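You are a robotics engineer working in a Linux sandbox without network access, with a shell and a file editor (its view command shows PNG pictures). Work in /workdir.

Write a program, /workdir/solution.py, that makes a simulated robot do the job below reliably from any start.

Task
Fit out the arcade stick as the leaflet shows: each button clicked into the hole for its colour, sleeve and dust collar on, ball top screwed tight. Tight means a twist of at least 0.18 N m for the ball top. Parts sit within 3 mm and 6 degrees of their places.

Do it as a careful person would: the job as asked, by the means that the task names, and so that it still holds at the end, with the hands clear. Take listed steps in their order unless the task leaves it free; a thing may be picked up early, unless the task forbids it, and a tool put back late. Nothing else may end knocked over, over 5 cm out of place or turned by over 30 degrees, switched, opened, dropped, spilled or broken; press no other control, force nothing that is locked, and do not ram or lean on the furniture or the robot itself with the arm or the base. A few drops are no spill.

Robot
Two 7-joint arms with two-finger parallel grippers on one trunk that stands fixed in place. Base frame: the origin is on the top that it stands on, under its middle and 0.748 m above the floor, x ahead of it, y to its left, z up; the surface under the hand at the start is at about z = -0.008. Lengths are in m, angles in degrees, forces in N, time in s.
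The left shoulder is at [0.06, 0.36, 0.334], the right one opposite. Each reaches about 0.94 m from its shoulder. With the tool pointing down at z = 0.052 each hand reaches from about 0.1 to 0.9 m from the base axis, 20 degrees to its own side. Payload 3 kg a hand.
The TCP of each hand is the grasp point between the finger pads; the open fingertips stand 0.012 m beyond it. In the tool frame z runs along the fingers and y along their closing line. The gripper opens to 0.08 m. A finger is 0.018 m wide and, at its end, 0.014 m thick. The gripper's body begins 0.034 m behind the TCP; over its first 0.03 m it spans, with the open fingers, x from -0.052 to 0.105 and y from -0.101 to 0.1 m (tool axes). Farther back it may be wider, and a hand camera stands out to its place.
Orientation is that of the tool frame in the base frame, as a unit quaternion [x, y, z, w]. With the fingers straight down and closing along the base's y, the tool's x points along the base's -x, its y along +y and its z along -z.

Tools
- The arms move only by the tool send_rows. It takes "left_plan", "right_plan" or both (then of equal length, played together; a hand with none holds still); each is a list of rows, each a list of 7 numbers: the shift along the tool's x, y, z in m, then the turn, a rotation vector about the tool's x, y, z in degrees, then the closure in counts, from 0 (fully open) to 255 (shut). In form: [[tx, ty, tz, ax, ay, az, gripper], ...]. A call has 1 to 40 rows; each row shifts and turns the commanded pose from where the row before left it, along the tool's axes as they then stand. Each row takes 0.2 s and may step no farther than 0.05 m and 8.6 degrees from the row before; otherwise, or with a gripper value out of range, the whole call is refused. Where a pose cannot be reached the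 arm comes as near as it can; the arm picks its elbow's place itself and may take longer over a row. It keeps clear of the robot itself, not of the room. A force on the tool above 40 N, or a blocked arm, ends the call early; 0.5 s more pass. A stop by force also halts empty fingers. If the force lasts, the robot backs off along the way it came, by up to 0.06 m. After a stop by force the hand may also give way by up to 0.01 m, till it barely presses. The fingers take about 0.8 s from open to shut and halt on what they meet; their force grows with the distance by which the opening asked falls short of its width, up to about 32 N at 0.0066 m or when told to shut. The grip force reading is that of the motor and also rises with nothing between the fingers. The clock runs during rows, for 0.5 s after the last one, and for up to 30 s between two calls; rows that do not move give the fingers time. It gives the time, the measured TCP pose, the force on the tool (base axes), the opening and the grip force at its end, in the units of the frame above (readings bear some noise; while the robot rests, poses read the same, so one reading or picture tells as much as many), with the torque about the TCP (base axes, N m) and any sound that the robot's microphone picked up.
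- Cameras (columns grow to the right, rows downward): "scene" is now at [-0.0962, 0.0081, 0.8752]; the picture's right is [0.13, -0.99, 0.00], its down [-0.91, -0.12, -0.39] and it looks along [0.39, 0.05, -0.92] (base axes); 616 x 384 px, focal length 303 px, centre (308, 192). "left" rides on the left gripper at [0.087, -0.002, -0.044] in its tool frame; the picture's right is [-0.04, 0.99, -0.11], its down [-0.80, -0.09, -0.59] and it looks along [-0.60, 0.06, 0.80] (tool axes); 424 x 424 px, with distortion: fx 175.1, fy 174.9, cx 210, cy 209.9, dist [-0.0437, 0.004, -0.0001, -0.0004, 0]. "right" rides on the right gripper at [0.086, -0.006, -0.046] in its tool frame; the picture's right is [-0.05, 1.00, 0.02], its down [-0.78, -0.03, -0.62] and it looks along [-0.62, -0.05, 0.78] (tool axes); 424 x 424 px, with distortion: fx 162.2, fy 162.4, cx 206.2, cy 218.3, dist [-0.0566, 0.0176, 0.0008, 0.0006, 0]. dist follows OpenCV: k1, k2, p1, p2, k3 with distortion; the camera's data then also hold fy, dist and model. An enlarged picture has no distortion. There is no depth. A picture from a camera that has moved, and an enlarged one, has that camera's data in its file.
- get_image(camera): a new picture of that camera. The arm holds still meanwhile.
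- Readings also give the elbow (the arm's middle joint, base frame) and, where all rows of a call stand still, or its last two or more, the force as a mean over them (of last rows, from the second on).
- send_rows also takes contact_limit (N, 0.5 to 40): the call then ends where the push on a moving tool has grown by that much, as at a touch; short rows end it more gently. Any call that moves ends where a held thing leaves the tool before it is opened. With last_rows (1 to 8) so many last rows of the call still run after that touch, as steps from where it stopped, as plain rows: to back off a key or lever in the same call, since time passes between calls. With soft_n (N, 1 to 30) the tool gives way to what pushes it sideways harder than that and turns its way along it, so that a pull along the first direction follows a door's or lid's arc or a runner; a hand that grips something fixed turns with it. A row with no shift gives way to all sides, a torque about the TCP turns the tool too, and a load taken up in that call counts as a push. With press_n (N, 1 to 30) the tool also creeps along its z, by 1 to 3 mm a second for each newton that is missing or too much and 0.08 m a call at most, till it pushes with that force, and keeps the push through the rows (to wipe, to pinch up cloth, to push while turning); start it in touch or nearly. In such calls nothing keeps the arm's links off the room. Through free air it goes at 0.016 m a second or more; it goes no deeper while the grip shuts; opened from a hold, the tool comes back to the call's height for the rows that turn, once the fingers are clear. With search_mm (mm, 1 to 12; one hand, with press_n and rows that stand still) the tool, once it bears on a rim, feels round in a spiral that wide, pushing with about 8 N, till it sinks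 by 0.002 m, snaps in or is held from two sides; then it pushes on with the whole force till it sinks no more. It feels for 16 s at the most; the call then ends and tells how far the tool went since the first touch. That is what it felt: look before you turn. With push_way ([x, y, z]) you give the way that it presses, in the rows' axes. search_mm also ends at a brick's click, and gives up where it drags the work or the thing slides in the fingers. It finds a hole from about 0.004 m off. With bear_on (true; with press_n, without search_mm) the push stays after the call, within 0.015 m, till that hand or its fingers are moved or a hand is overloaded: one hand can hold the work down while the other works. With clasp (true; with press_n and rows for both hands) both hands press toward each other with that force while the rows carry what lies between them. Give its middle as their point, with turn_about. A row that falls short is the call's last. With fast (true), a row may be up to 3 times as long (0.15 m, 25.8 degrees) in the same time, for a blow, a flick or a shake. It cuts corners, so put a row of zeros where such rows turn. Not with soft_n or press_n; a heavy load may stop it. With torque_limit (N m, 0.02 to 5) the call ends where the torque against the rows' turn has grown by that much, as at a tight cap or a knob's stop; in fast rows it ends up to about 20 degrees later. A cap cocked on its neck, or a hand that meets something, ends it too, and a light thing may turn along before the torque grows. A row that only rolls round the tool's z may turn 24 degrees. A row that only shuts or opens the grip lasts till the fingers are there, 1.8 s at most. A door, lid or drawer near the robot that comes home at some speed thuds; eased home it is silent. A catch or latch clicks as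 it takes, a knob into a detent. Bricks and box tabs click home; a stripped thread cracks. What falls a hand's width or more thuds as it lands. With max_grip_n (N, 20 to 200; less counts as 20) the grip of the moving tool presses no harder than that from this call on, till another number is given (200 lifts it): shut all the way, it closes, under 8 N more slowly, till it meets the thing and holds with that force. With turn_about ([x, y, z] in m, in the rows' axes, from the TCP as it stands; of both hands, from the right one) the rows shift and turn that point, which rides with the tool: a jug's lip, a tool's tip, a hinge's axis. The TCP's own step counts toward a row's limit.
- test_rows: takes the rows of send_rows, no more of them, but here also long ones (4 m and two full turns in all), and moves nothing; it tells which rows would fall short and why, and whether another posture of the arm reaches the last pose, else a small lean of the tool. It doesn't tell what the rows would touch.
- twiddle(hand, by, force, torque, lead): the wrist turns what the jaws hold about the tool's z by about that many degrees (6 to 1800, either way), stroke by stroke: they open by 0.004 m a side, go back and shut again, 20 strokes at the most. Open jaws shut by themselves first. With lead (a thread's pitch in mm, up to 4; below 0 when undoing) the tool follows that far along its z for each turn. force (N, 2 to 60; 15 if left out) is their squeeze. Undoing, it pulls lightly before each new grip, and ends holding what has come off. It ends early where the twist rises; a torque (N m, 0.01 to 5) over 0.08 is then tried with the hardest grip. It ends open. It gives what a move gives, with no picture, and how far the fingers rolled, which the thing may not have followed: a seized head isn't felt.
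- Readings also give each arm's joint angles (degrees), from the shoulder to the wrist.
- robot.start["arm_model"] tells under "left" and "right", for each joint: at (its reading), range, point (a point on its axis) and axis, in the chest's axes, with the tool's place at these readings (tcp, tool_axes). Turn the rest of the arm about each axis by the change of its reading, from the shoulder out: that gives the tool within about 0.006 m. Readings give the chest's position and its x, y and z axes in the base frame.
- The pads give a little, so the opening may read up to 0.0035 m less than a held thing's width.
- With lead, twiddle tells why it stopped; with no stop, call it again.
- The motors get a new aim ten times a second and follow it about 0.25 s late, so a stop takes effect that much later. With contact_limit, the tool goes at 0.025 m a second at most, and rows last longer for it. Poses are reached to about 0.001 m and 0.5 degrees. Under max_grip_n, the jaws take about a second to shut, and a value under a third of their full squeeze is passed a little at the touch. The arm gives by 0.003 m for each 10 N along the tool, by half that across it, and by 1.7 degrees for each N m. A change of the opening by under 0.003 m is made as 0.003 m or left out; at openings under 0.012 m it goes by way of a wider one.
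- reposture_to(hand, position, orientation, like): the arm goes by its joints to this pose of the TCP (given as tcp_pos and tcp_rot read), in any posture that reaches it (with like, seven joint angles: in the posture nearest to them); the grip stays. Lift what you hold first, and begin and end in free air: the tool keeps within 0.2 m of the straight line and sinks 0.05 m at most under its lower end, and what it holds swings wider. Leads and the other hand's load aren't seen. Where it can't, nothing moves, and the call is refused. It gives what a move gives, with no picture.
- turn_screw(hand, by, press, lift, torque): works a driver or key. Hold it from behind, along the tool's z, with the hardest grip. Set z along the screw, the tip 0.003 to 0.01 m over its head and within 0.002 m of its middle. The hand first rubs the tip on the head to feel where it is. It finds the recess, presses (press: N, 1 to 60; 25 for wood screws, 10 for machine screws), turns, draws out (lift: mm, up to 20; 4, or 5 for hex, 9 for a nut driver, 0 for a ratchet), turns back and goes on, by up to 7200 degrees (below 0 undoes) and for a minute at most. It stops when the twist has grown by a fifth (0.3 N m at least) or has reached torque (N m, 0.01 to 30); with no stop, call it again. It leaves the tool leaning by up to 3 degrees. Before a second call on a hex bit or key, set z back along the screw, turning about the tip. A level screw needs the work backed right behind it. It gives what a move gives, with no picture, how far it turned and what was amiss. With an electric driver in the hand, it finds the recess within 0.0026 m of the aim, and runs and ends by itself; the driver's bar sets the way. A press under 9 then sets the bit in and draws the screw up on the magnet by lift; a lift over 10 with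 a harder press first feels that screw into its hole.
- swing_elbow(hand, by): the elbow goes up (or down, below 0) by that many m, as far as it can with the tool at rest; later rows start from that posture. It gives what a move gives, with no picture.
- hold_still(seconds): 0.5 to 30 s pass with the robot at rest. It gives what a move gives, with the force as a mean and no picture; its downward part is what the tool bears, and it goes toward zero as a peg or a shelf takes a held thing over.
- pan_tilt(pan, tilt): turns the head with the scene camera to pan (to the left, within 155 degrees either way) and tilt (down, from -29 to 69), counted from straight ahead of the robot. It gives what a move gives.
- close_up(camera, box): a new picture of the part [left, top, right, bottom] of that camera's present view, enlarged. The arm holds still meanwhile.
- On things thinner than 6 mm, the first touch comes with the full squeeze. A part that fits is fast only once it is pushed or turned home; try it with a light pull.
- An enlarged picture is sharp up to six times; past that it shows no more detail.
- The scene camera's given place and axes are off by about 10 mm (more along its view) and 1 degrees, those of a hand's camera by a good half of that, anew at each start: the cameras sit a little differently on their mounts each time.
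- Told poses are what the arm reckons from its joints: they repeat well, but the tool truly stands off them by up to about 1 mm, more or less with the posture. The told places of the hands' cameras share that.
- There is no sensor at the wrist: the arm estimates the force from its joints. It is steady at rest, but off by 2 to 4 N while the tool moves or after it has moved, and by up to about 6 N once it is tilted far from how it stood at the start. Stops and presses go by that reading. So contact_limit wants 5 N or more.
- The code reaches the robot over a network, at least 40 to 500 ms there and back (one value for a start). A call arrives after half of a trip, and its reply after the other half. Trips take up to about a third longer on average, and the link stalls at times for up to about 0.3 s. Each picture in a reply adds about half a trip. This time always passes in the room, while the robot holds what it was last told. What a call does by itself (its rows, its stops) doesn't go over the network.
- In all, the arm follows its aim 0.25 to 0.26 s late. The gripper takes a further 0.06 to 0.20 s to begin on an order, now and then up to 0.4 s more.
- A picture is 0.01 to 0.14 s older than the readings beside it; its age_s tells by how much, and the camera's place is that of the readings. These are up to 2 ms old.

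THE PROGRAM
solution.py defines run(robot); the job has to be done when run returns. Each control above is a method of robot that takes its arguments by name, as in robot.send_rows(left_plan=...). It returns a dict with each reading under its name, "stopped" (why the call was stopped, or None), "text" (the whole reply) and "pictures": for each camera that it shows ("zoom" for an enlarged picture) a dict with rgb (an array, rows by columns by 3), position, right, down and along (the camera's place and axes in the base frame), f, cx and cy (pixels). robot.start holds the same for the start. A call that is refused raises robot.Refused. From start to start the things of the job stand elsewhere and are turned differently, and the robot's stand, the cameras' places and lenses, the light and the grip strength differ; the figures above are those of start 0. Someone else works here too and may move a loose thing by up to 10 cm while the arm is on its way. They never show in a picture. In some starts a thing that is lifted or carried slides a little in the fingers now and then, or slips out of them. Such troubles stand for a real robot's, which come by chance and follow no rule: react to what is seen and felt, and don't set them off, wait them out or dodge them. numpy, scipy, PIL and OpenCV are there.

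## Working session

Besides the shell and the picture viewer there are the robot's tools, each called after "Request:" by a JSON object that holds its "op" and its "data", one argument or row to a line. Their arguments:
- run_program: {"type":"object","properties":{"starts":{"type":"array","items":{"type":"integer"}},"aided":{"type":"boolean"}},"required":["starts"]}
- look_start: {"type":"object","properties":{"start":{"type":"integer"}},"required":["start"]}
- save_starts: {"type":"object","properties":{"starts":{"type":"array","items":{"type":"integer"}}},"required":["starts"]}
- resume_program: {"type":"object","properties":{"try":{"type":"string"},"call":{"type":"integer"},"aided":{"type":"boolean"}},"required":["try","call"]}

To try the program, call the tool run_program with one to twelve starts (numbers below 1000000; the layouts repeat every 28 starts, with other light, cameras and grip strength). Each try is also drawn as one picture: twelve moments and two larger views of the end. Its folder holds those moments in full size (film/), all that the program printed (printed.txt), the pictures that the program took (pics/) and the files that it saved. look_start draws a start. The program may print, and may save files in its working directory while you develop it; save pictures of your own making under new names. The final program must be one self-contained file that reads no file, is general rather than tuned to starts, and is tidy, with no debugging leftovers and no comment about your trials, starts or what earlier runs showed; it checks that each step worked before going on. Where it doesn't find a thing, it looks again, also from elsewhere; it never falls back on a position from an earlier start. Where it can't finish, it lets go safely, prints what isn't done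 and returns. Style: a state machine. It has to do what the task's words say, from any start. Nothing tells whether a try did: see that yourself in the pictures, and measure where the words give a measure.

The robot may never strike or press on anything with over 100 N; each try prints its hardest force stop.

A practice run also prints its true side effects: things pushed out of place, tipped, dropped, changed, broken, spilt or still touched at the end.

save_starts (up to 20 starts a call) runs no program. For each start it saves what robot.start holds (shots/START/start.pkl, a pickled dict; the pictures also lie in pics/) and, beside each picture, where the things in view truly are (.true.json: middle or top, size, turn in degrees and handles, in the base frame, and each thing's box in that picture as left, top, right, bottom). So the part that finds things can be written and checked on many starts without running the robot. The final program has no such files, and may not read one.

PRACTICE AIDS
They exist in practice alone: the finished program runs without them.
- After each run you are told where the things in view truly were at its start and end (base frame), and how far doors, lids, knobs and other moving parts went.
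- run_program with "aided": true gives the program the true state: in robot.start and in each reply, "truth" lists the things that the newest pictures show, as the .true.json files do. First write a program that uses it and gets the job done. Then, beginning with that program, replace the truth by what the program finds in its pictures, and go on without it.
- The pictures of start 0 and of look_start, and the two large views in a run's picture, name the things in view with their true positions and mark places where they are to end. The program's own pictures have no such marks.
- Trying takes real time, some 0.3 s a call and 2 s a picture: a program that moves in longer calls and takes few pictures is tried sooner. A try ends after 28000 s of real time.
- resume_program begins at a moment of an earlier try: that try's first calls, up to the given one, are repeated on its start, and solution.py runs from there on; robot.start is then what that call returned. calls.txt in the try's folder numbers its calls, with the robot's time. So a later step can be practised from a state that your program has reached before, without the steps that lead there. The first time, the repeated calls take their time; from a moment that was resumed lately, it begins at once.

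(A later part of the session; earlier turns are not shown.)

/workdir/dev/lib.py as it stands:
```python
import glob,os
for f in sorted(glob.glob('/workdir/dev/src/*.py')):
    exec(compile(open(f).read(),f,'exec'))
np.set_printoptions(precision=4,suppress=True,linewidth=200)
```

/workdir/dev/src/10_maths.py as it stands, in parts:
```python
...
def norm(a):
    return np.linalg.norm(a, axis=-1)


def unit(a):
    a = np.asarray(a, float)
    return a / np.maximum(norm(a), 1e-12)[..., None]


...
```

Request:
{"op": "run_program", "data": {
  "starts": [0,1,2,3,4,5,6,7,8,9,10,11],
  "aided": true
}}

```text
start 0: the program ran to its end; ended at 11 s after 14 calls; force stops 0; side effects: none; picture: runs/011_start0/film.png
truly, at the start (base frame, m): arcade stick case middle [0.261, 0.182, 0.036], turned -96.0 degrees; dust collar middle [0.323, -0.047, -0.002], turned -154.0 degrees; blue arcade button middle [0.196, -0.118, 0.006], turned -100.0 degrees; yellow arcade button middle [0.245, -0.143, 0.006], turned -38.0 degrees; red arcade button middle [0.336, 0.422, 0.006], turned -64.0 degrees; green arcade button middle [0.066, 0.173, 0.006], turned -55.0 degrees; red arcade button middle [0.528, -0.144, 0.006], turned -119.0 degrees; green arcade button middle [0.406, 0.325, 0.006], turned 104.0 degrees; blue arcade button middle [0.216, -0.052, 0.006], turned -68.0 degrees; yellow arcade button middle [0.401, 0.072, 0.006], turned 177.0 degrees; ball top middle [0.43, -0.033, 0.009], turned 144.0 degrees; arcade stick leaflet middle [0.563, 0.325, 0.124], turned -87.0 degrees; dust filter middle [0.403, -0.217, -0.004], turned -90.0 degrees; dust filter middle [0.311, -0.216, -0.004], turned -77.0 degrees; white fan middle [0.429, -0.304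, -0.001], turned -81.0 degrees; speed knob middle [0.466, -0.363, 0.001], turned 59.0 degrees
truly, at the end (base frame, m): arcade stick case middle [0.261, 0.182, 0.036], turned -96.0 degrees; dust collar middle [0.323, -0.047, -0.002], turned -154.0 degrees; blue arcade button middle [0.196, -0.118, 0.006], turned -100.0 degrees; yellow arcade button middle [0.245, -0.143, 0.006], turned -38.0 degrees; red arcade button middle [0.336, 0.422, 0.006], turned -64.0 degrees; green arcade button middle [0.066, 0.173, 0.006], turned -55.0 degrees; red arcade button middle [0.528, -0.144, 0.006], turned -119.0 degrees; green arcade button middle [0.406, 0.325, 0.006], turned 104.0 degrees; blue arcade button middle [0.216, -0.052, 0.006], turned -68.0 degrees; yellow arcade button middle [0.401, 0.072, 0.006], turned 177.0 degrees; ball top middle [0.43, -0.033, 0.009], turned 144.0 degrees

start 1: the program ran to its end; ended at 14 s after 14 calls; force stops 0; side effects: none; picture: runs/011_start1/film.png
truly, at the start (base frame, m): arcade stick case middle [0.329, 0.148, 0.04], turned 105.0 degrees; dust collar middle [0.518, -0.045, 0.005], turned 42.0 degrees; red arcade button middle [0.53, -0.149, 0.013], turned 164.0 degrees; yellow arcade button middle [0.219, -0.232, 0.013], turned 80.0 degrees; green arcade button middle [0.263, 0.384, 0.013], turned -141.0 degrees; blue arcade button middle [0.141, 0.038, 0.013], turned 165.0 degrees; green arcade button middle [0.36, -0.127, 0.013], turned -108.0 degrees; blue arcade button middle [0.16, 0.213, 0.013], turned 125.0 degrees; red arcade button middle [0.432, -0.081, 0.013], turned -17.0 degrees; yellow arcade button middle [0.068, -0.156, 0.013], turned -2.0 degrees; ball top middle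 [0.365, 0.367, 0.015], turned -26.0 degrees; arcade stick leaflet middle [0.598, 0.236, 0.128], turned -87.0 degrees; second window handle middle [0.8, -0.043, 0.537], turned to 0.0 degrees (shut 0.0, open 90.0); dust filter middle [0.433, -0.263, 0.004], turned -107.0 degrees; white fan middle [0.46, -0.358, 0.007], turned -75.0 degrees; speed knob middle [0.519, -0.45, 0.009], turned 73.0 degrees
truly, at the end (base frame, m): arcade stick case middle [0.329, 0.148, 0.04], turned 105.0 degrees; shaft sleeve middle [0.167, 0.131, 0.012], turned 120.0 degrees; dust collar middle [0.518, -0.045, 0.005], turned 42.0 degrees; red arcade button middle [0.53, -0.149, 0.013], turned 164.0 degrees; yellow arcade button middle [0.219, -0.232, 0.013], turned 80.0 degrees; green arcade button middle [0.263, 0.384, 0.013], turned -141.0 degrees; blue arcade button middle [0.141, 0.038, 0.013], turned 165.0 degrees; green arcade button middle [0.36, -0.127, 0.013], turned -108.0 degrees; blue arcade button middle [0.16, 0.213, 0.013], turned 125.0 degrees; red arcade button middle [0.432, -0.081, 0.013], turned -17.0 degrees; yellow arcade button middle [0.068, -0.156, 0.013], turned -2.0 degrees; ball top middle [0.365, 0.367, 0.015], turned -26.0 degrees
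truly, parts that move: second window handle turns from 0 (shut) to 90 (open) degrees: 0 at the start, 0 to 0 on the way, 0 at the end; second window sash turns from 0 (shut) to 80 (open) degrees: 0 at the start, 0 to 0 on the way, 0 at the end

start 2: the program ran to its end; ended at 6 s after 14 calls; force stops 0; side effects: none; picture: runs/011_start2/film.png
truly, at the start (base frame, m): arcade stick case middle [0.26, 0.082, 0.035], turned 177.0 degrees; dust collar middle [0.386, -0.13, -0.001], turned 33.0 degrees; red arcade button middle [0.503, -0.131, 0.007], turned -146.0 degrees; blue arcade button middle [0.133, -0.162, 0.007], turned -117.0 degrees; green arcade button middle [0.078, -0.209, 0.007], turned -130.0 degrees; yellow arcade button middle [0.235, 0.264, 0.007], turned -14.0 degrees; green arcade button middle [0.325, -0.064, 0.007], turned -40.0 degrees; yellow arcade button middle [0.154, 0.223, 0.007], turned 166.0 degrees; red arcade button middle [0.334, -0.172, 0.007], turned -94.0 degrees; blue arcade button middle [0.32, -0.218, 0.007], turned -144.0 degrees; ball top middle [0.432, 0.319, 0.01], turned 98.0 degrees; arcade stick leaflet middle [0.576, 0.177, 0.118], turned -93.0 degrees; dust filter middle [0.364, -0.348, -0.003], turned -98.0 degrees; white fan middle [0.386, -0.445, 0.001], turned -50.0 degrees; dust filter middle [0.275, -0.337, -0.003], turned -126.0 degrees; speed knob middle [0.424, -0.508, 0.002], turned 83.0 degrees
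truly, at the end (base frame, m): arcade stick case middle [0.26, 0.082, 0.035], turned 177.0 degrees; dust collar middle [0.386, -0.13, -0.001], turned 33.0 degrees; red arcade button middle [0.503, -0.131, 0.007], turned -146.0 degrees; blue arcade button middle [0.133, -0.162, 0.007], turned -117.0 degrees; green arcade button middle [0.078, -0.209, 0.007], turned -130.0 degrees; yellow arcade button middle [0.235, 0.264, 0.007], turned -14.0 degrees; green arcade button middle [0.325, -0.064, 0.007], turned -40.0 degrees; yellow arcade button middle [0.154, 0.223, 0.007], turned 166.0 degrees; red arcade button middle [0.334, -0.172, 0.007], turned -94.0 degrees; blue arcade button middle [0.32, -0.218, 0.007], turned -144.0 degrees; ball top middle [0.432, 0.319, 0.01], turned 98.0 degrees; second window handle middle [0.745, -0.163, 0.53], turned to 0.0 degrees (shut 0.0, open 90.0); second window sash middle [0.818, -0.267, 0.743], turned to 0.0 degrees (shut 0.0, open 80.0)
truly, parts that move: second window sash turns from 0 (shut) to 80 (open) degrees: 0 at the start, 0 to 0 on the way, 0 at the end; second window handle turns from 0 (shut) to 90 (open) degrees: 0 at the start, 0 to 0 on the way, 0 at the end

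start 3: the program ran to its end; ended at 7 s after 14 calls; force stops 0; side effects: none; picture: runs/011_start3/film.png
truly, at the start (base frame, m): arcade stick case middle [0.311, 0.057, 0.038], turned -101.0 degrees; shaft sleeve middle [0.126, 0.171, 0.007], turned 100.0 degrees; dust collar middle [0.47, 0.132, -0.001], turned 45.0 degrees; red arcade button middle [0.12, 0.031, 0.008], turned -16.0 degrees; blue arcade button middle [0.161, -0.023, 0.008], turned 110.0 degrees; green arcade button middle [0.416, 0.237, 0.008], turned 36.0 degrees; yellow arcade button middle [0.46, -0.133, 0.008], turned -176.0 degrees; green arcade button middle [0.415, -0.26, 0.008], turned 162.0 degrees; yellow arcade button middle [0.077, -0.059, 0.008], turned -99.0 degrees; red arcade button middle [0.29, -0.208, 0.008], turned 152.0 degrees; blue arcade button middle [0.307, 0.263, 0.008], turned -151.0 degrees; ball top middle [0.429, -0.053, 0.011], turned -14.0 degrees; arcade stick leaflet middle [0.619, 0.051, 0.12], turned -91.0 degrees; dust filter middle [0.384, -0.335, -0.003], turned -90.0 degrees; white fan middle [0.378, -0.423, 0.001], turned -64.0 degrees; thumb nut middle [0.411, -0.472, 0.0], turned 128.0 degrees
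truly, at the end (base frame, m): arcade stick case middle [0.311, 0.057, 0.038], turned -101.0 degrees; shaft sleeve middle [0.126, 0.171, 0.007], turned 100.0 degrees; dust collar middle [0.47, 0.132, -0.001], turned 45.0 degrees; red arcade button middle [0.12, 0.031, 0.008], turned -16.0 degrees; blue arcade button middle [0.161, -0.023, 0.008], turned 110.0 degrees; green arcade button middle [0.416, 0.237, 0.008], turned 36.0 degrees; yellow arcade button middle [0.46, -0.133, 0.008], turned -176.0 degrees; green arcade button middle [0.415, -0.26, 0.008], turned 162.0 degrees; yellow arcade button middle [0.077, -0.059, 0.008], turned -99.0 degrees; red arcade button middle [0.29, -0.208, 0.008], turned 152.0 degrees; blue arcade button middle [0.307, 0.263, 0.008], turned -151.0 degrees; ball top middle [0.429, -0.053, 0.011], turned -14.0 degrees; second window handle middle [0.782, -0.174, 0.53], turned to 0.0 degrees (shut 0.0, open 90.0); second window sash middle [0.848, -0.283, 0.743], turned to 0.0 degrees (shut 0.0, open 80.0)
truly, parts that move: second window sash turns from 0 (shut) to 80 (open) degrees: 0 at the start, 0 to 0 on the way, 0 at the end; second window handle turns from 0 (shut) to 90 (open) degrees: 0 at the start, 0 to 0 on the way, 0 at the end

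start 4: the program ran to its end; ended at 10 s after 14 calls; force stops 0; side effects: none; picture: runs/011_start4/film.png
truly, at the start (base frame, m): arcade stick case middle [0.324, 0.223, 0.035], turned -94.0 degrees; dust collar middle [0.489, 0.26, -0.004], turned -114.0 degrees; red arcade button middle [0.261, 0.003, 0.005], turned 1.0 degrees; blue arcade button middle [0.344, 0.465, 0.005], turned -126.0 degrees; green arcade button middle [0.16, -0.023, 0.005], turned 21.0 degrees; yellow arcade button middle [0.409, 0.44, 0.005], turned -25.0 degrees; green arcade button middle [0.486, 0.04, 0.005], turned -55.0 degrees; yellow arcade button middle [0.082, 0.079, 0.005], turned -79.0 degrees; red arcade button middle [0.476, 0.185, 0.005], turned 180.0 degrees; blue arcade button middle [0.171, 0.262, 0.005], turned -21.0 degrees; ball top middle [0.451, 0.112, 0.008], turned -20.0 degrees; dust filter middle [0.403, -0.12, -0.005], turned -56.0 degrees; dust filter middle [0.316, -0.112, -0.005], turned -75.0 degrees; white fan middle [0.449, -0.197, -0.003], turned -36.0 degrees; arcade stick leaflet middle [0.641, 0.372, 0.114], turned -92.0 degrees; dust filter middle [0.231, -0.106, -0.005], turned -71.0 degrees
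truly, at the end (base frame, m): arcade stick case middle [0.324, 0.223, 0.035], turned -94.0 degrees; dust collar middle [0.489, 0.26, -0.004], turned -114.0 degrees; red arcade button middle [0.261, 0.003, 0.005], turned 1.0 degrees; blue arcade button middle [0.344, 0.465, 0.005], turned -126.0 degrees; green arcade button middle [0.16, -0.023, 0.005], turned 21.0 degrees; yellow arcade button middle [0.409, 0.44, 0.005], turned -25.0 degrees; green arcade button middle [0.486, 0.04, 0.005], turned -55.0 degrees; yellow arcade button middle [0.082, 0.079, 0.005], turned -79.0 degrees; red arcade button middle [0.476, 0.185, 0.005], turned 180.0 degrees; blue arcade button middle [0.171, 0.262, 0.005], turned -21.0 degrees; ball top middle [0.451, 0.112, 0.008], turned -20.0 degrees
truly, parts that move: second window handle turns from 0 (shut) to 90 (open) degrees: 0 at the start, 0 to 0 on the way, 0 at the end

start 5: the program ran to its end; ended at 13 s after 14 calls; force stops 0; side effects: none; picture: runs/011_start5/film.png
truly, at the start (base frame, m): arcade stick case middle [0.229, -0.016, 0.035], turned -106.0 degrees; shaft sleeve middle [0.379, 0.02, 0.008], turned -27.0 degrees; dust collar middle [0.37, -0.248, 0.001], turned 151.0 degrees; red arcade button middle [0.422, 0.154, 0.008], turned 155.0 degrees; blue arcade button middle [0.4, 0.068, 0.008], turned 123.0 degrees; green arcade button middle [0.213, -0.212, 0.008], turned -89.0 degrees; yellow arcade button middle [0.415, -0.037, 0.008], turned -176.0 degrees; green arcade button middle [0.438, -0.154, 0.008], turned -32.0 degrees; yellow arcade button middle [0.531, -0.153, 0.008], turned -93.0 degrees; red arcade button middle [0.128, -0.162, 0.008], turned -138.0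 degrees; blue arcade button middle [0.317, 0.255, 0.008], turned -166.0 degrees; ball top middle [0.351, 0.182, 0.011], turned 1.0 degrees; arcade stick leaflet middle [0.603, 0.154, 0.127], turned -104.0 degrees; dust filter middle [0.35, -0.366, 0.0], turned -100.0 degrees; white fan middle [0.39, -0.452, 0.003], turned -141.0 degrees
truly, at the end (base frame, m): arcade stick case middle [0.229, -0.016, 0.035], turned -106.0 degrees; shaft sleeve middle [0.379, 0.02, 0.008], turned -27.0 degrees; dust collar middle [0.37, -0.248, 0.001], turned 151.0 degrees; red arcade button middle [0.422, 0.154, 0.008], turned 155.0 degrees; blue arcade button middle [0.4, 0.068, 0.008], turned 123.0 degrees; green arcade button middle [0.213, -0.212, 0.008], turned -89.0 degrees; yellow arcade button middle [0.415, -0.037, 0.008], turned -176.0 degrees; green arcade button middle [0.438, -0.154, 0.008], turned -32.0 degrees; yellow arcade button middle [0.531, -0.153, 0.008], turned -93.0 degrees; red arcade button middle [0.128, -0.162, 0.008], turned -138.0 degrees; blue arcade button middle [0.317, 0.255, 0.008], turned -166.0 degrees; ball top middle [0.351, 0.182, 0.011], turned 1.0 degrees; second window handle middle [0.764, -0.242, 0.532], turned to 0.0 degrees (shut 0.0, open 90.0); second window sash middle [0.824, -0.354, 0.745], turned to 0.0 degrees (shut 0.0, open 80.0)
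truly, parts that move: second window sash turns from 0 (shut) to 80 (open) degrees: 0 at the start, 0 to 0 on the way, 0 at the end; second window handle turns from 0 (shut) to 90 (open) degrees: 0 at the start, 0 to 0 on the way, 0 at the end

start 6: the program ran to its end; ended at 8 s after 14 calls; force stops 0; side effects: none; picture: runs/011_start6/film.png
truly, at the start (base frame, m): arcade stick case middle [0.327, 0.036, 0.037], turned -102.0 degrees; dust collar middle [0.574, -0.076, 0.003], turned 129.0 degrees; red arcade button middle [0.234, -0.204, 0.01], turned -12.0 degrees; yellow arcade button middle [0.493, 0.045, 0.01], turned -59.0 degrees; green arcade button middle [0.179, 0.022, 0.01], turned 6.0 degrees; blue arcade button middle [0.292, 0.222, 0.01], turned -165.0 degrees; green arcade button middle [0.44, -0.222, 0.01], turned -175.0 degrees; blue arcade button middle [0.481, -0.009, 0.01], turned 38.0 degrees; red arcade button middle [0.288, -0.17, 0.01], turned 105.0 degrees; yellow arcade button middle [0.218, 0.272, 0.01], turned -92.0 degrees; ball top middle [0.45, 0.371, 0.013], turned -22.0 degrees; arcade stick leaflet middle [0.599, 0.269, 0.124], turned -95.0 degrees; dust filter middle [0.415, -0.308, 0.001], turned -78.0 degrees; white fan middle [0.402, -0.384, 0.005], turned -95.0 degrees; thumb nut middle [0.443, -0.439, 0.003], turned 51.0 degrees; dust filter middle [0.321, -0.292, 0.001], turned -111.0 degrees
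truly, at the end (base frame, m): arcade stick case middle [0.327, 0.036, 0.037], turned -102.0 degrees; shaft sleeve middle [0.185, 0.24, 0.01], turned -9.0 degrees; dust collar middle [0.574, -0.076, 0.003], turned 129.0 degrees; red arcade button middle [0.234, -0.204, 0.01], turned -12.0 degrees; yellow arcade button middle [0.493, 0.045, 0.01], turned -59.0 degrees; green arcade button middle [0.179, 0.022, 0.01], turned 6.0 degrees; blue arcade button middle [0.292, 0.222, 0.01], turned -165.0 degrees; green arcade button middle [0.44, -0.222, 0.01], turned -175.0 degrees; blue arcade button middle [0.481, -0.009, 0.01], turned 38.0 degrees; red arcade button middle [0.288, -0.17, 0.01], turned 105.0 degrees; yellow arcade button middle [0.218, 0.272, 0.01], turned -92.0 degrees; ball top middle [0.45, 0.371, 0.013], turned -22.0 degrees; second window handle middle [0.804, -0.133, 0.534], turned to 0.0 degrees (shut 0.0, open 90.0)
truly, parts that move: second window handle turns from 0 (shut) to 90 (open) degrees: 0 at the start, 0 to 0 on the way, 0 at the end

start 7: the program ran to its end; ended at 9 s after 14 calls; force stops 0; side effects: none; picture: runs/011_start7/film.png
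truly, at the start (base frame, m): arcade stick case middle [0.345, 0.166, 0.039], turned -91.0 degrees; dust collar middle [0.478, 0.007, 0.0], turned 149.0 degrees; red arcade button middle [0.505, 0.084, 0.009], turned -161.0 degrees; yellow arcade button middle [0.541, -0.009, 0.009], turned -4.0 degrees; green arcade button middle [0.496, -0.073, 0.009], turned 105.0 degrees; blue arcade button middle [0.49, 0.268, 0.009], turned -124.0 degrees; green arcade button middle [0.512, 0.172, 0.009], turned -12.0 degrees; blue arcade button middle [0.305, -0.043, 0.009], turned -74.0 degrees; red arcade button middle [0.206, -0.08, 0.009], turned 144.0 degrees; yellow arcade button middle [0.159, 0.148, 0.009], turned -145.0 degrees; ball top middle [0.181, 0.068, 0.011], turned -33.0 degrees; arcade stick leaflet middle [0.671, 0.25, 0.117], turned -98.0 degrees; dust filter middle [0.396, -0.218, -0.002], turned -89.0 degrees
truly, at the end (base frame, m): arcade stick case middle [0.345, 0.166, 0.039], turned -91.0 degrees; dust collar middle [0.478, 0.007, 0.0], turned 149.0 degrees; red arcade button middle [0.505, 0.084, 0.009], turned -161.0 degrees; yellow arcade button middle [0.541, -0.009, 0.009], turned -4.0 degrees; green arcade button middle [0.496, -0.073, 0.009], turned 105.0 degrees; blue arcade button middle [0.49, 0.268, 0.009], turned -124.0 degrees; green arcade button middle [0.512, 0.172, 0.009], turned -12.0 degrees; blue arcade button middle [0.305, -0.043, 0.009], turned -74.0 degrees; red arcade button middle [0.206, -0.08, 0.009], turned 144.0 degrees; yellow arcade button middle [0.159, 0.148, 0.009], turned -145.0 degrees; ball top middle [0.181, 0.068, 0.011], turned -33.0 degrees
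truly, parts that move: second window sash turns from 0 (shut) to 80 (open) degrees: 0 at the start, 0 to 0 on the way, 0 at the end

start 8: the program ran to its end; ended at 7 s after 14 calls; force stops 0; side effects: none; picture: runs/011_start8/film.png
truly, at the start (base frame, m): arcade stick case middle [0.294, 0.173, 0.033], turned -89.0 degrees; shaft sleeve middle [0.483, 0.101, 0.004], turned 87.0 degrees; dust collar middle [0.498, -0.021, -0.004], turned -119.0 degrees; green arcade button middle [0.418, 0.144, 0.005], turned 32.0 degrees; red arcade button middle [0.103, 0.185, 0.005], turned 158.0 degrees; yellow arcade button middle [0.386, -0.06, 0.005], turned -133.0 degrees; blue arcade button middle [0.071, -0.06, 0.005], turned 34.0 degrees; yellow arcade button middle [0.311, -0.165, 0.005], turned -169.0 degrees; blue arcade button middle [0.285, 0.372, 0.005], turned -88.0 degrees; green arcade button middle [0.403, -0.139, 0.005], turned 149.0 degrees; red arcade button middle [0.035, 0.167, 0.005], turned -27.0 degrees; ball top middle [0.193, -0.063, 0.007], turned 28.0 degrees; arcade stick leaflet middle [0.61, 0.242, 0.116], turned -93.0 degrees; dust filter middle [0.424, -0.29, -0.005], turned -132.0 degrees; white fan middle [0.472, -0.365, -0.002], turned -69.0 degrees
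truly, at the end (base frame, m): arcade stick case middle [0.294, 0.173, 0.033], turned -89.0 degrees; shaft sleeve middle [0.483, 0.101, 0.004], turned 87.0 degrees; dust collar middle [0.498, -0.021, -0.004], turned -119.0 degrees; green arcade button middle [0.418, 0.144, 0.005], turned 32.0 degrees; red arcade button middle [0.103, 0.185, 0.005], turned 158.0 degrees; yellow arcade button middle [0.386, -0.06, 0.005], turned -133.0 degrees; blue arcade button middle [0.071, -0.06, 0.005], turned 34.0 degrees; yellow arcade button middle [0.311, -0.165, 0.005], turned -169.0 degrees; blue arcade button middle [0.285, 0.372, 0.005], turned -88.0 degrees; green arcade button middle [0.403, -0.139, 0.005], turned 149.0 degrees; red arcade button middle [0.035, 0.167, 0.005], turned -27.0 degrees; ball top middle [0.193, -0.063, 0.007], turned 28.0 degrees
truly, parts that move: second window sash turns from 0 (shut) to 80 (open) degrees: 0 at the start, 0 to 0 on the way, 0 at the end

start 9: the program ran to its end; ended at 10 s after 14 calls; force stops 0; side effects: none; picture: runs/011_start9/film.png
truly, at the start (base frame, m): arcade stick case middle [0.317, 0.138, 0.033], turned -98.0 degrees; dust collar middle [0.458, 0.042, -0.002], turned 61.0 degrees; yellow arcade button middle [0.41, -0.131, 0.006], turned 75.0 degrees; blue arcade button middle [0.358, -0.145, 0.006], turned 66.0 degrees; green arcade button middle [0.373, 0.355, 0.006], turned -11.0 degrees; red arcade button middle [0.139, 0.203, 0.006], turned 176.0 degrees; green arcade button middle [0.249, -0.055, 0.006], turned 49.0 degrees; red arcade button middle [0.496, -0.032, 0.006], turned 93.0 degrees; yellow arcade button middle [0.445, 0.13, 0.006], turned -159.0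 degrees; blue arcade button middle [0.138, 0.135, 0.006], turned -37.0 degrees; ball top middle [0.124, 0.055, 0.008], turned -7.0 degrees; arcade stick leaflet middle [0.618, 0.258, 0.12], turned -99.0 degrees; dust filter middle [0.378, -0.253, -0.004], turned -79.0 degrees; white fan middle [0.417, -0.353, 0.0], turned -107.0 degrees; dust filter middle [0.292, -0.246, -0.004], turned -124.0 degrees
truly, at the end (base frame, m): arcade stick case middle [0.317, 0.138, 0.033], turned -98.0 degrees; shaft sleeve middle [0.063, -0.113, 0.005], turned -10.0 degrees; dust collar middle [0.458, 0.042, -0.002], turned 61.0 degrees; yellow arcade button middle [0.41, -0.131, 0.006], turned 75.0 degrees; blue arcade button middle [0.358, -0.145, 0.006], turned 66.0 degrees; green arcade button middle [0.373, 0.355, 0.006], turned -11.0 degrees; red arcade button middle [0.139, 0.203, 0.006], turned 176.0 degrees; green arcade button middle [0.249, -0.055, 0.006], turned 49.0 degrees; red arcade button middle [0.496, -0.032, 0.006], turned 93.0 degrees; yellow arcade button middle [0.445, 0.13, 0.006], turned -159.0 degrees; blue arcade button middle [0.138, 0.135, 0.006], turned -37.0 degrees; ball top middle [0.124, 0.055, 0.008], turned -7.0 degrees

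start 10: the program ran to its end; ended at 7 s after 14 calls; force stops 0; side effects: none; picture: runs/011_start10/film.png
truly, at the start (base frame, m): arcade stick case middle [0.261, 0.071, 0.042], turned -90.0 degrees; dust collar middle [0.311, -0.235, 0.003], turned 133.0 degrees; yellow arcade button middle [0.392, 0.217, 0.011], turned 84.0 degrees; blue arcade button middle [0.175, 0.308, 0.011], turned -42.0 degrees; green arcade button middle [0.119, 0.176, 0.011], turned -144.0 degrees; red arcade button middle [0.383, -0.235, 0.011], turned 81.0 degrees; green arcade button middle [0.079, 0.067, 0.011], turned -92.0 degrees; red arcade button middle [-0.017, -0.132, 0.011], turned -46.0 degrees; yellow arcade button middle [0.124, 0.015, 0.011], turned -103.0 degrees; blue arcade button middle [0.214, 0.264, 0.011], turned -134.0 degrees; ball top middle [0.12, -0.15, 0.014], turned -91.0 degrees; arcade stick leaflet middle [0.541, 0.302, 0.126], turned -88.0 degrees; dust filter middle [0.392, -0.3, 0.001], turned -94.0 degrees; white fan middle [0.453, -0.379, 0.004], turned -100.0 degrees; thumb nut middle [0.45, -0.435, 0.003], turned 133.0 degrees; dust filter middle [0.311, -0.305, 0.001], turned -91.0 degrees
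truly, at the end (base frame, m): arcade stick case middle [0.261, 0.071, 0.042], turned -90.0 degrees; shaft sleeve middle [0.153, -0.193, 0.011], turned 68.0 degrees; dust collar middle [0.311, -0.235, 0.003], turned 133.0 degrees; yellow arcade button middle [0.392, 0.217, 0.011], turned 84.0 degrees; blue arcade button middle [0.175, 0.308, 0.011], turned -42.0 degrees; green arcade button middle [0.119, 0.176, 0.011], turned -144.0 degrees; red arcade button middle [0.383, -0.235, 0.011], turned 81.0 degrees; green arcade button middle [0.079, 0.067, 0.011], turned -92.0 degrees; red arcade button middle [-0.017, -0.132, 0.011], turned -46.0 degrees; yellow arcade button middle [0.124, 0.015, 0.011], turned -103.0 degrees; blue arcade button middle [0.214, 0.264, 0.011], turned -134.0 degrees; ball top middle [0.12, -0.15, 0.014], turned -91.0 degrees

start 11: the program ran to its end; ended at 7 s after 14 calls; force stops 0; side effects: none; picture: runs/011_start11/film.png
truly, at the start (base frame, m): arcade stick case middle [0.264, 0.149, 0.037], turned 173.0 degrees; shaft sleeve middle [0.204, 0.312, 0.007], turned 104.0 degrees; dust collar middle [0.354, -0.035, -0.001], turned -176.0 degrees; red arcade button middle [0.171, -0.064, 0.008], turned 121.0 degrees; blue arcade button middle [0.162, -0.17, 0.008], turned 148.0 degrees; green arcade button middle [0.326, 0.283, 0.008], turned 114.0 degrees; yellow arcade button middle [0.518, -0.024, 0.008], turned 33.0 degrees; green arcade button middle [0.23, -0.154, 0.008], turned -72.0 degrees; yellow arcade button middle [0.29, 0.376, 0.008], turned -75.0 degrees; red arcade button middle [0.276, -0.081, 0.008], turned 95.0 degrees; blue arcade button middle [0.35, -0.148, 0.008], turned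 -171.0 degrees; ball top middle [0.515, -0.129, 0.01], turned -127.0 degrees; arcade stick leaflet middle [0.623, 0.258, 0.118], turned -87.0 degrees; dust filter middle [0.387, -0.248, -0.003], turned -72.0 degrees; white fan middle [0.416, -0.354, 0.002], turned -110.0 degrees; speed knob middle [0.421, -0.438, 0.002], turned 85.0 degrees
truly, at the end (base frame, m): arcade stick case middle [0.264, 0.149, 0.037], turned 173.0 degrees; shaft sleeve middle [0.204, 0.312, 0.007], turned 104.0 degrees; dust collar middle [0.354, -0.035, -0.001], turned -176.0 degrees; red arcade button middle [0.171, -0.064, 0.008], turned 121.0 degrees; blue arcade button middle [0.162, -0.17, 0.008], turned 148.0 degrees; green arcade button middle [0.326, 0.283, 0.008], turned 114.0 degrees; yellow arcade button middle [0.518, -0.024, 0.008], turned 33.0 degrees; green arcade button middle [0.23, -0.154, 0.008], turned -72.0 degrees; yellow arcade button middle [0.29, 0.376, 0.008], turned -75.0 degrees; red arcade button middle [0.276, -0.081, 0.008], turned 95.0 degrees; blue arcade button middle [0.35, -0.148, 0.008], turned -171.0 degrees; ball top middle [0.515, -0.129, 0.01], turned -127.0 degrees
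truly, parts that move: second window sash turns from 0 (shut) to 80 (open) degrees: 0 at the start, 0 to 0 on the way, 0 at the end
```

```bash
cd /workdir && cat > dev/src/30_view.py <<'E'
# ---------------------------------------------------------------- pictures


class View:
    """An undistorted picture with its camera; fix is a correction of the camera's mount."""

    def __init__(self, picture, fix=(0.0,) * 6):
        self.picture = picture
        self.rgb = picture["rgb"]
        self.f = picture["f"]
        self.centre = np.array([picture["cx"], picture["cy"]]) - 0.5
        self.size = np.array(self.rgb.shape[1::-1])
        told = np.stack([picture["right"], picture["down"], picture["along"]], 1)
        self.origin = picture["position"] + told @ fix[:3]
        self.axes = told @ Rotation.from_rotvec(fix[3:]).as_matrix()

    def project(self, points):
        local = (points - self.origin) @ self.axes
        return self.centre + self.f * local[..., :2] / np.maximum(local[..., 2:], 1e-3)

    def ray(self, pixels):
        flat = (np.asarray(pixels, float) - self.centre) / self.f
        return unit(np.concatenate([flat, np.ones_like(flat[..., :1])], -1) @ self.axes.T)

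    def on_level(self, pixels, z):
        ray = self.ray(pixels)
        return self.origin + ray * (z - self.origin[2]) / np.minimum(ray[..., 2:], -1e-3)

    def pixel_size(self, points):
        return np.maximum((points - self.origin) @ self.axes[:, 2], 1e-3) / self.f

    def holds(self, pixels, border=1):
        return np.all((pixels >= border) & (pixels < self.size - 1 - border), axis=-1)


def stitch(tiles):
    """One picture from enlargements that were taken from one place."""
    f = tiles[0]["f"]
    corners = [(-np.array([t["cx"], t["cy"]]) * f / t["f"], f / t["f"]) for t in tiles]
    low = np.min([corner for corner, _ in corners], 0)
    high = np.max([c + s * np.array(t["rgb"].shape[1::-1]) for (c, s), t in zip(corners, tiles)], 0)
    width, height = (high - low).astype(int)
    rgb = np.full((height, width, 3), 128, np.uint8)
    for (corner, scale), tile in zip(corners, tiles):
        shift = corner - low + (scale - 1) / 2
        place = np.array([[scale, 0, shift[0]], [0, scale, shift[1]]])
        inside = cv2.warpAffine(np.ones(tile["rgb"].shape[:2], np.uint8), place, (width, height)) > 0
        rgb[inside] = cv2.warpAffine(tile["rgb"], place, (width, height), borderMode=cv2.BORDER_REPLICATE)[inside]
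    return dict(tiles[0], rgb=rgb, cx=-low[0], cy=-low[1])


def sample(image, pixels):
    """Bilinear values of an image at an array (rows, columns, 2) of pixels."""
    at = pixels.astype(np.float32)
    return cv2.remap(image, at[..., 0], at[..., 1], cv2.INTER_LINEAR, borderMode=cv2.BORDER_REPLICATE)
E
cat > dev/t_top.py <<'E'
from lib import *
import pickle,sys
ims=[]
for s in map(int,sys.argv[1:]):
    d=pickle.load(open(glob.glob(f'/workdir/runs/01[1-3]_start{s}/data.pkl')[0],'rb'))
    v=View(stitch(d['tiles']));print(s,v.size,v.f)
    Y,X=np.meshgrid(np.arange(.8,-.7,-.0018),np.arange(.95,-.12,-.0018))
    im=sample(v.rgb,v.project(np.stack([X,Y,0*X-.005],-1)))
    for y in np.arange(-.6,.81,.2):
        for x in np.arange(0,.9,.2): cv2.drawMarker(im,(int((.8-y)/.0018),int((.95-x)/.0018)),(255,0,255),0,5)
    cv2.putText(im,str(s),(5,25),0,.8,(255,255,0),2);ims.append(im)
cv2.imwrite('t.png',np.vstack([np.hstack(ims[i:i+2]) for i in range(0,len(ims),2)])[:,:,::-1])
E
cd dev && python3 t_top.py 0 4 7 10
```

```text
0 [1821 1135] 1220.4
4 [1817 1132] 1215.1
7 [1823 1136] 1221.8
10 [1814 1131] 1213.3
```

View /workdir/dev/t.png

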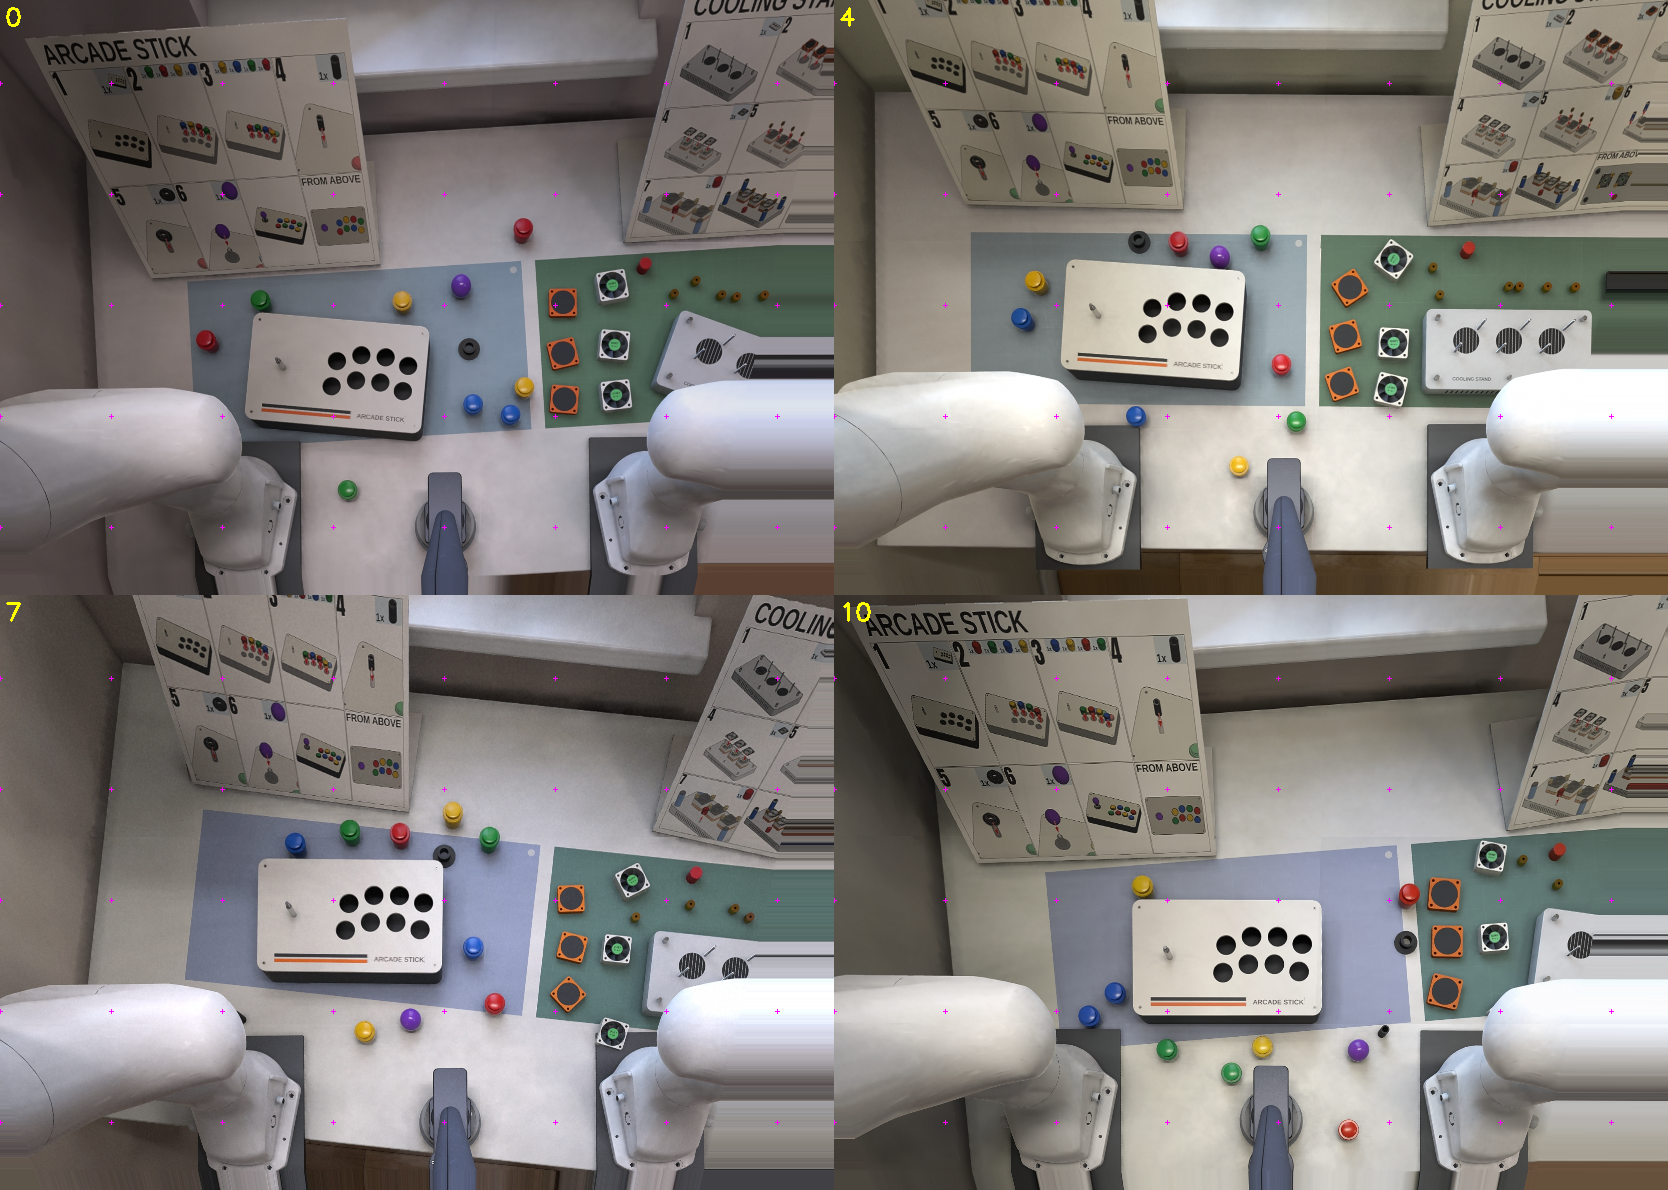

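```bash
cd /workdir && cat > dev/t_card.py <<'E'
from lib import *
import pickle,sys
d=pickle.load(open('/workdir/runs/011_start0/data.pkl','rb'))
v=View(stitch(d['tiles']))
c=np.array([(152,277),(380,264),(347,18),(25,40)])
P=v.project(np.c_[.95-.0018*c[:,1],.8-.0018*c[:,0],np.full(4,-.005)])
H=cv2.getPerspectiveTransform(P.astype('f'),np.array([(20,738),(1020,738),(1020,20),(20,20)],'f'))
im=cv2.warpPerspective(v.rgb,H,(1040,760))
hsv=cv2.cvtColor(im,cv2.COLOR_RGB2HSV)
n,lab,st,ce=cv2.connectedComponentsWithStats((hsv[...,1]>110).astype(np.uint8))
for i in range(1,n):
    if ce[i,0]>770 and ce[i,1]>480 and st[i,4]>60: print(np.round([(ce[i,0]-520)/1000,(738-ce[i,1])/1000],4),st[i,4],np.median(hsv[lab==i],0))
cv2.imwrite('t.png',cv2.resize(im[:,:,::-1],None,fx=.8,fy=.8))
for s in range(12):
    d=pickle.load(open(f'/workdir/runs/011_start{s}/data.pkl','rb'))
    v=View(stitch(d['tiles']));hsv=cv2.cvtColor(cv2.GaussianBlur(v.rgb,(0,0),1),cv2.COLOR_RGB2HSV)
    n,lab,st,ce=cv2.connectedComponentsWithStats((hsv[...,1]>120).astype(np.uint8))
    o={}
    for t in d['truth']:
        if 'button' in t['name'] or 'ball' in t['name']:
            u=v.project(np.array(t['centre']));dd=norm(ce-u)+1e3*(st[:,4]<500);i=dd.argmin()
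            x=hsv[lab==i].astype(float);o[t['name'][:3]]=(int(np.median((x[:,0]*2+40)%360-40)),int(np.median(x[:,1])))
    f=[t for t in d['truth'] if 'filter' in t['name']][0]['centre']
    g=lambda p:(lambda u:tuple((hsv[u[1],u[0],:2].astype(int)*[2,1]).tolist()))(v.project(np.array(p)).astype(int))
    print(s,sorted(o.items()),'gmat',g([f[0]-.04,f[1]-.045,0]),'bmat',g([.27,f[1]+.15,0]))
E
cd dev && python3 t_card.py
```

```text
[0.3866 0.1783] 495 [ 19. 183.  98.]
[0.4162 0.1782] 449 [178. 180.  80.]
[0.3576 0.1682] 358 [111. 168.  72.]
[0.4443 0.17  ] 337 [ 62. 137.  57.]
[0.2941 0.1537] 426 [137. 158.  74.]
[0.3829 0.1467] 321 [ 61. 138.  56.]
[0.4125 0.1466] 356 [111. 166.  72.]
[0.4409 0.1382] 495 [ 19. 182.  99.]
[0.3539 0.1365] 451 [  3. 178.  77.]Traceback (most recent call last):
  File "/workdir/dev/t_card.py", line 23, in <module>
    f=[t for t in d['truth'] if 'filter' in t['name']][0]['centre']
      ~~~~~~~~~~~~~~~~~~~~~~~~~~~~~~~~~~~~~~~~~~~~~~~~^^^
IndexError: list index out of range
```

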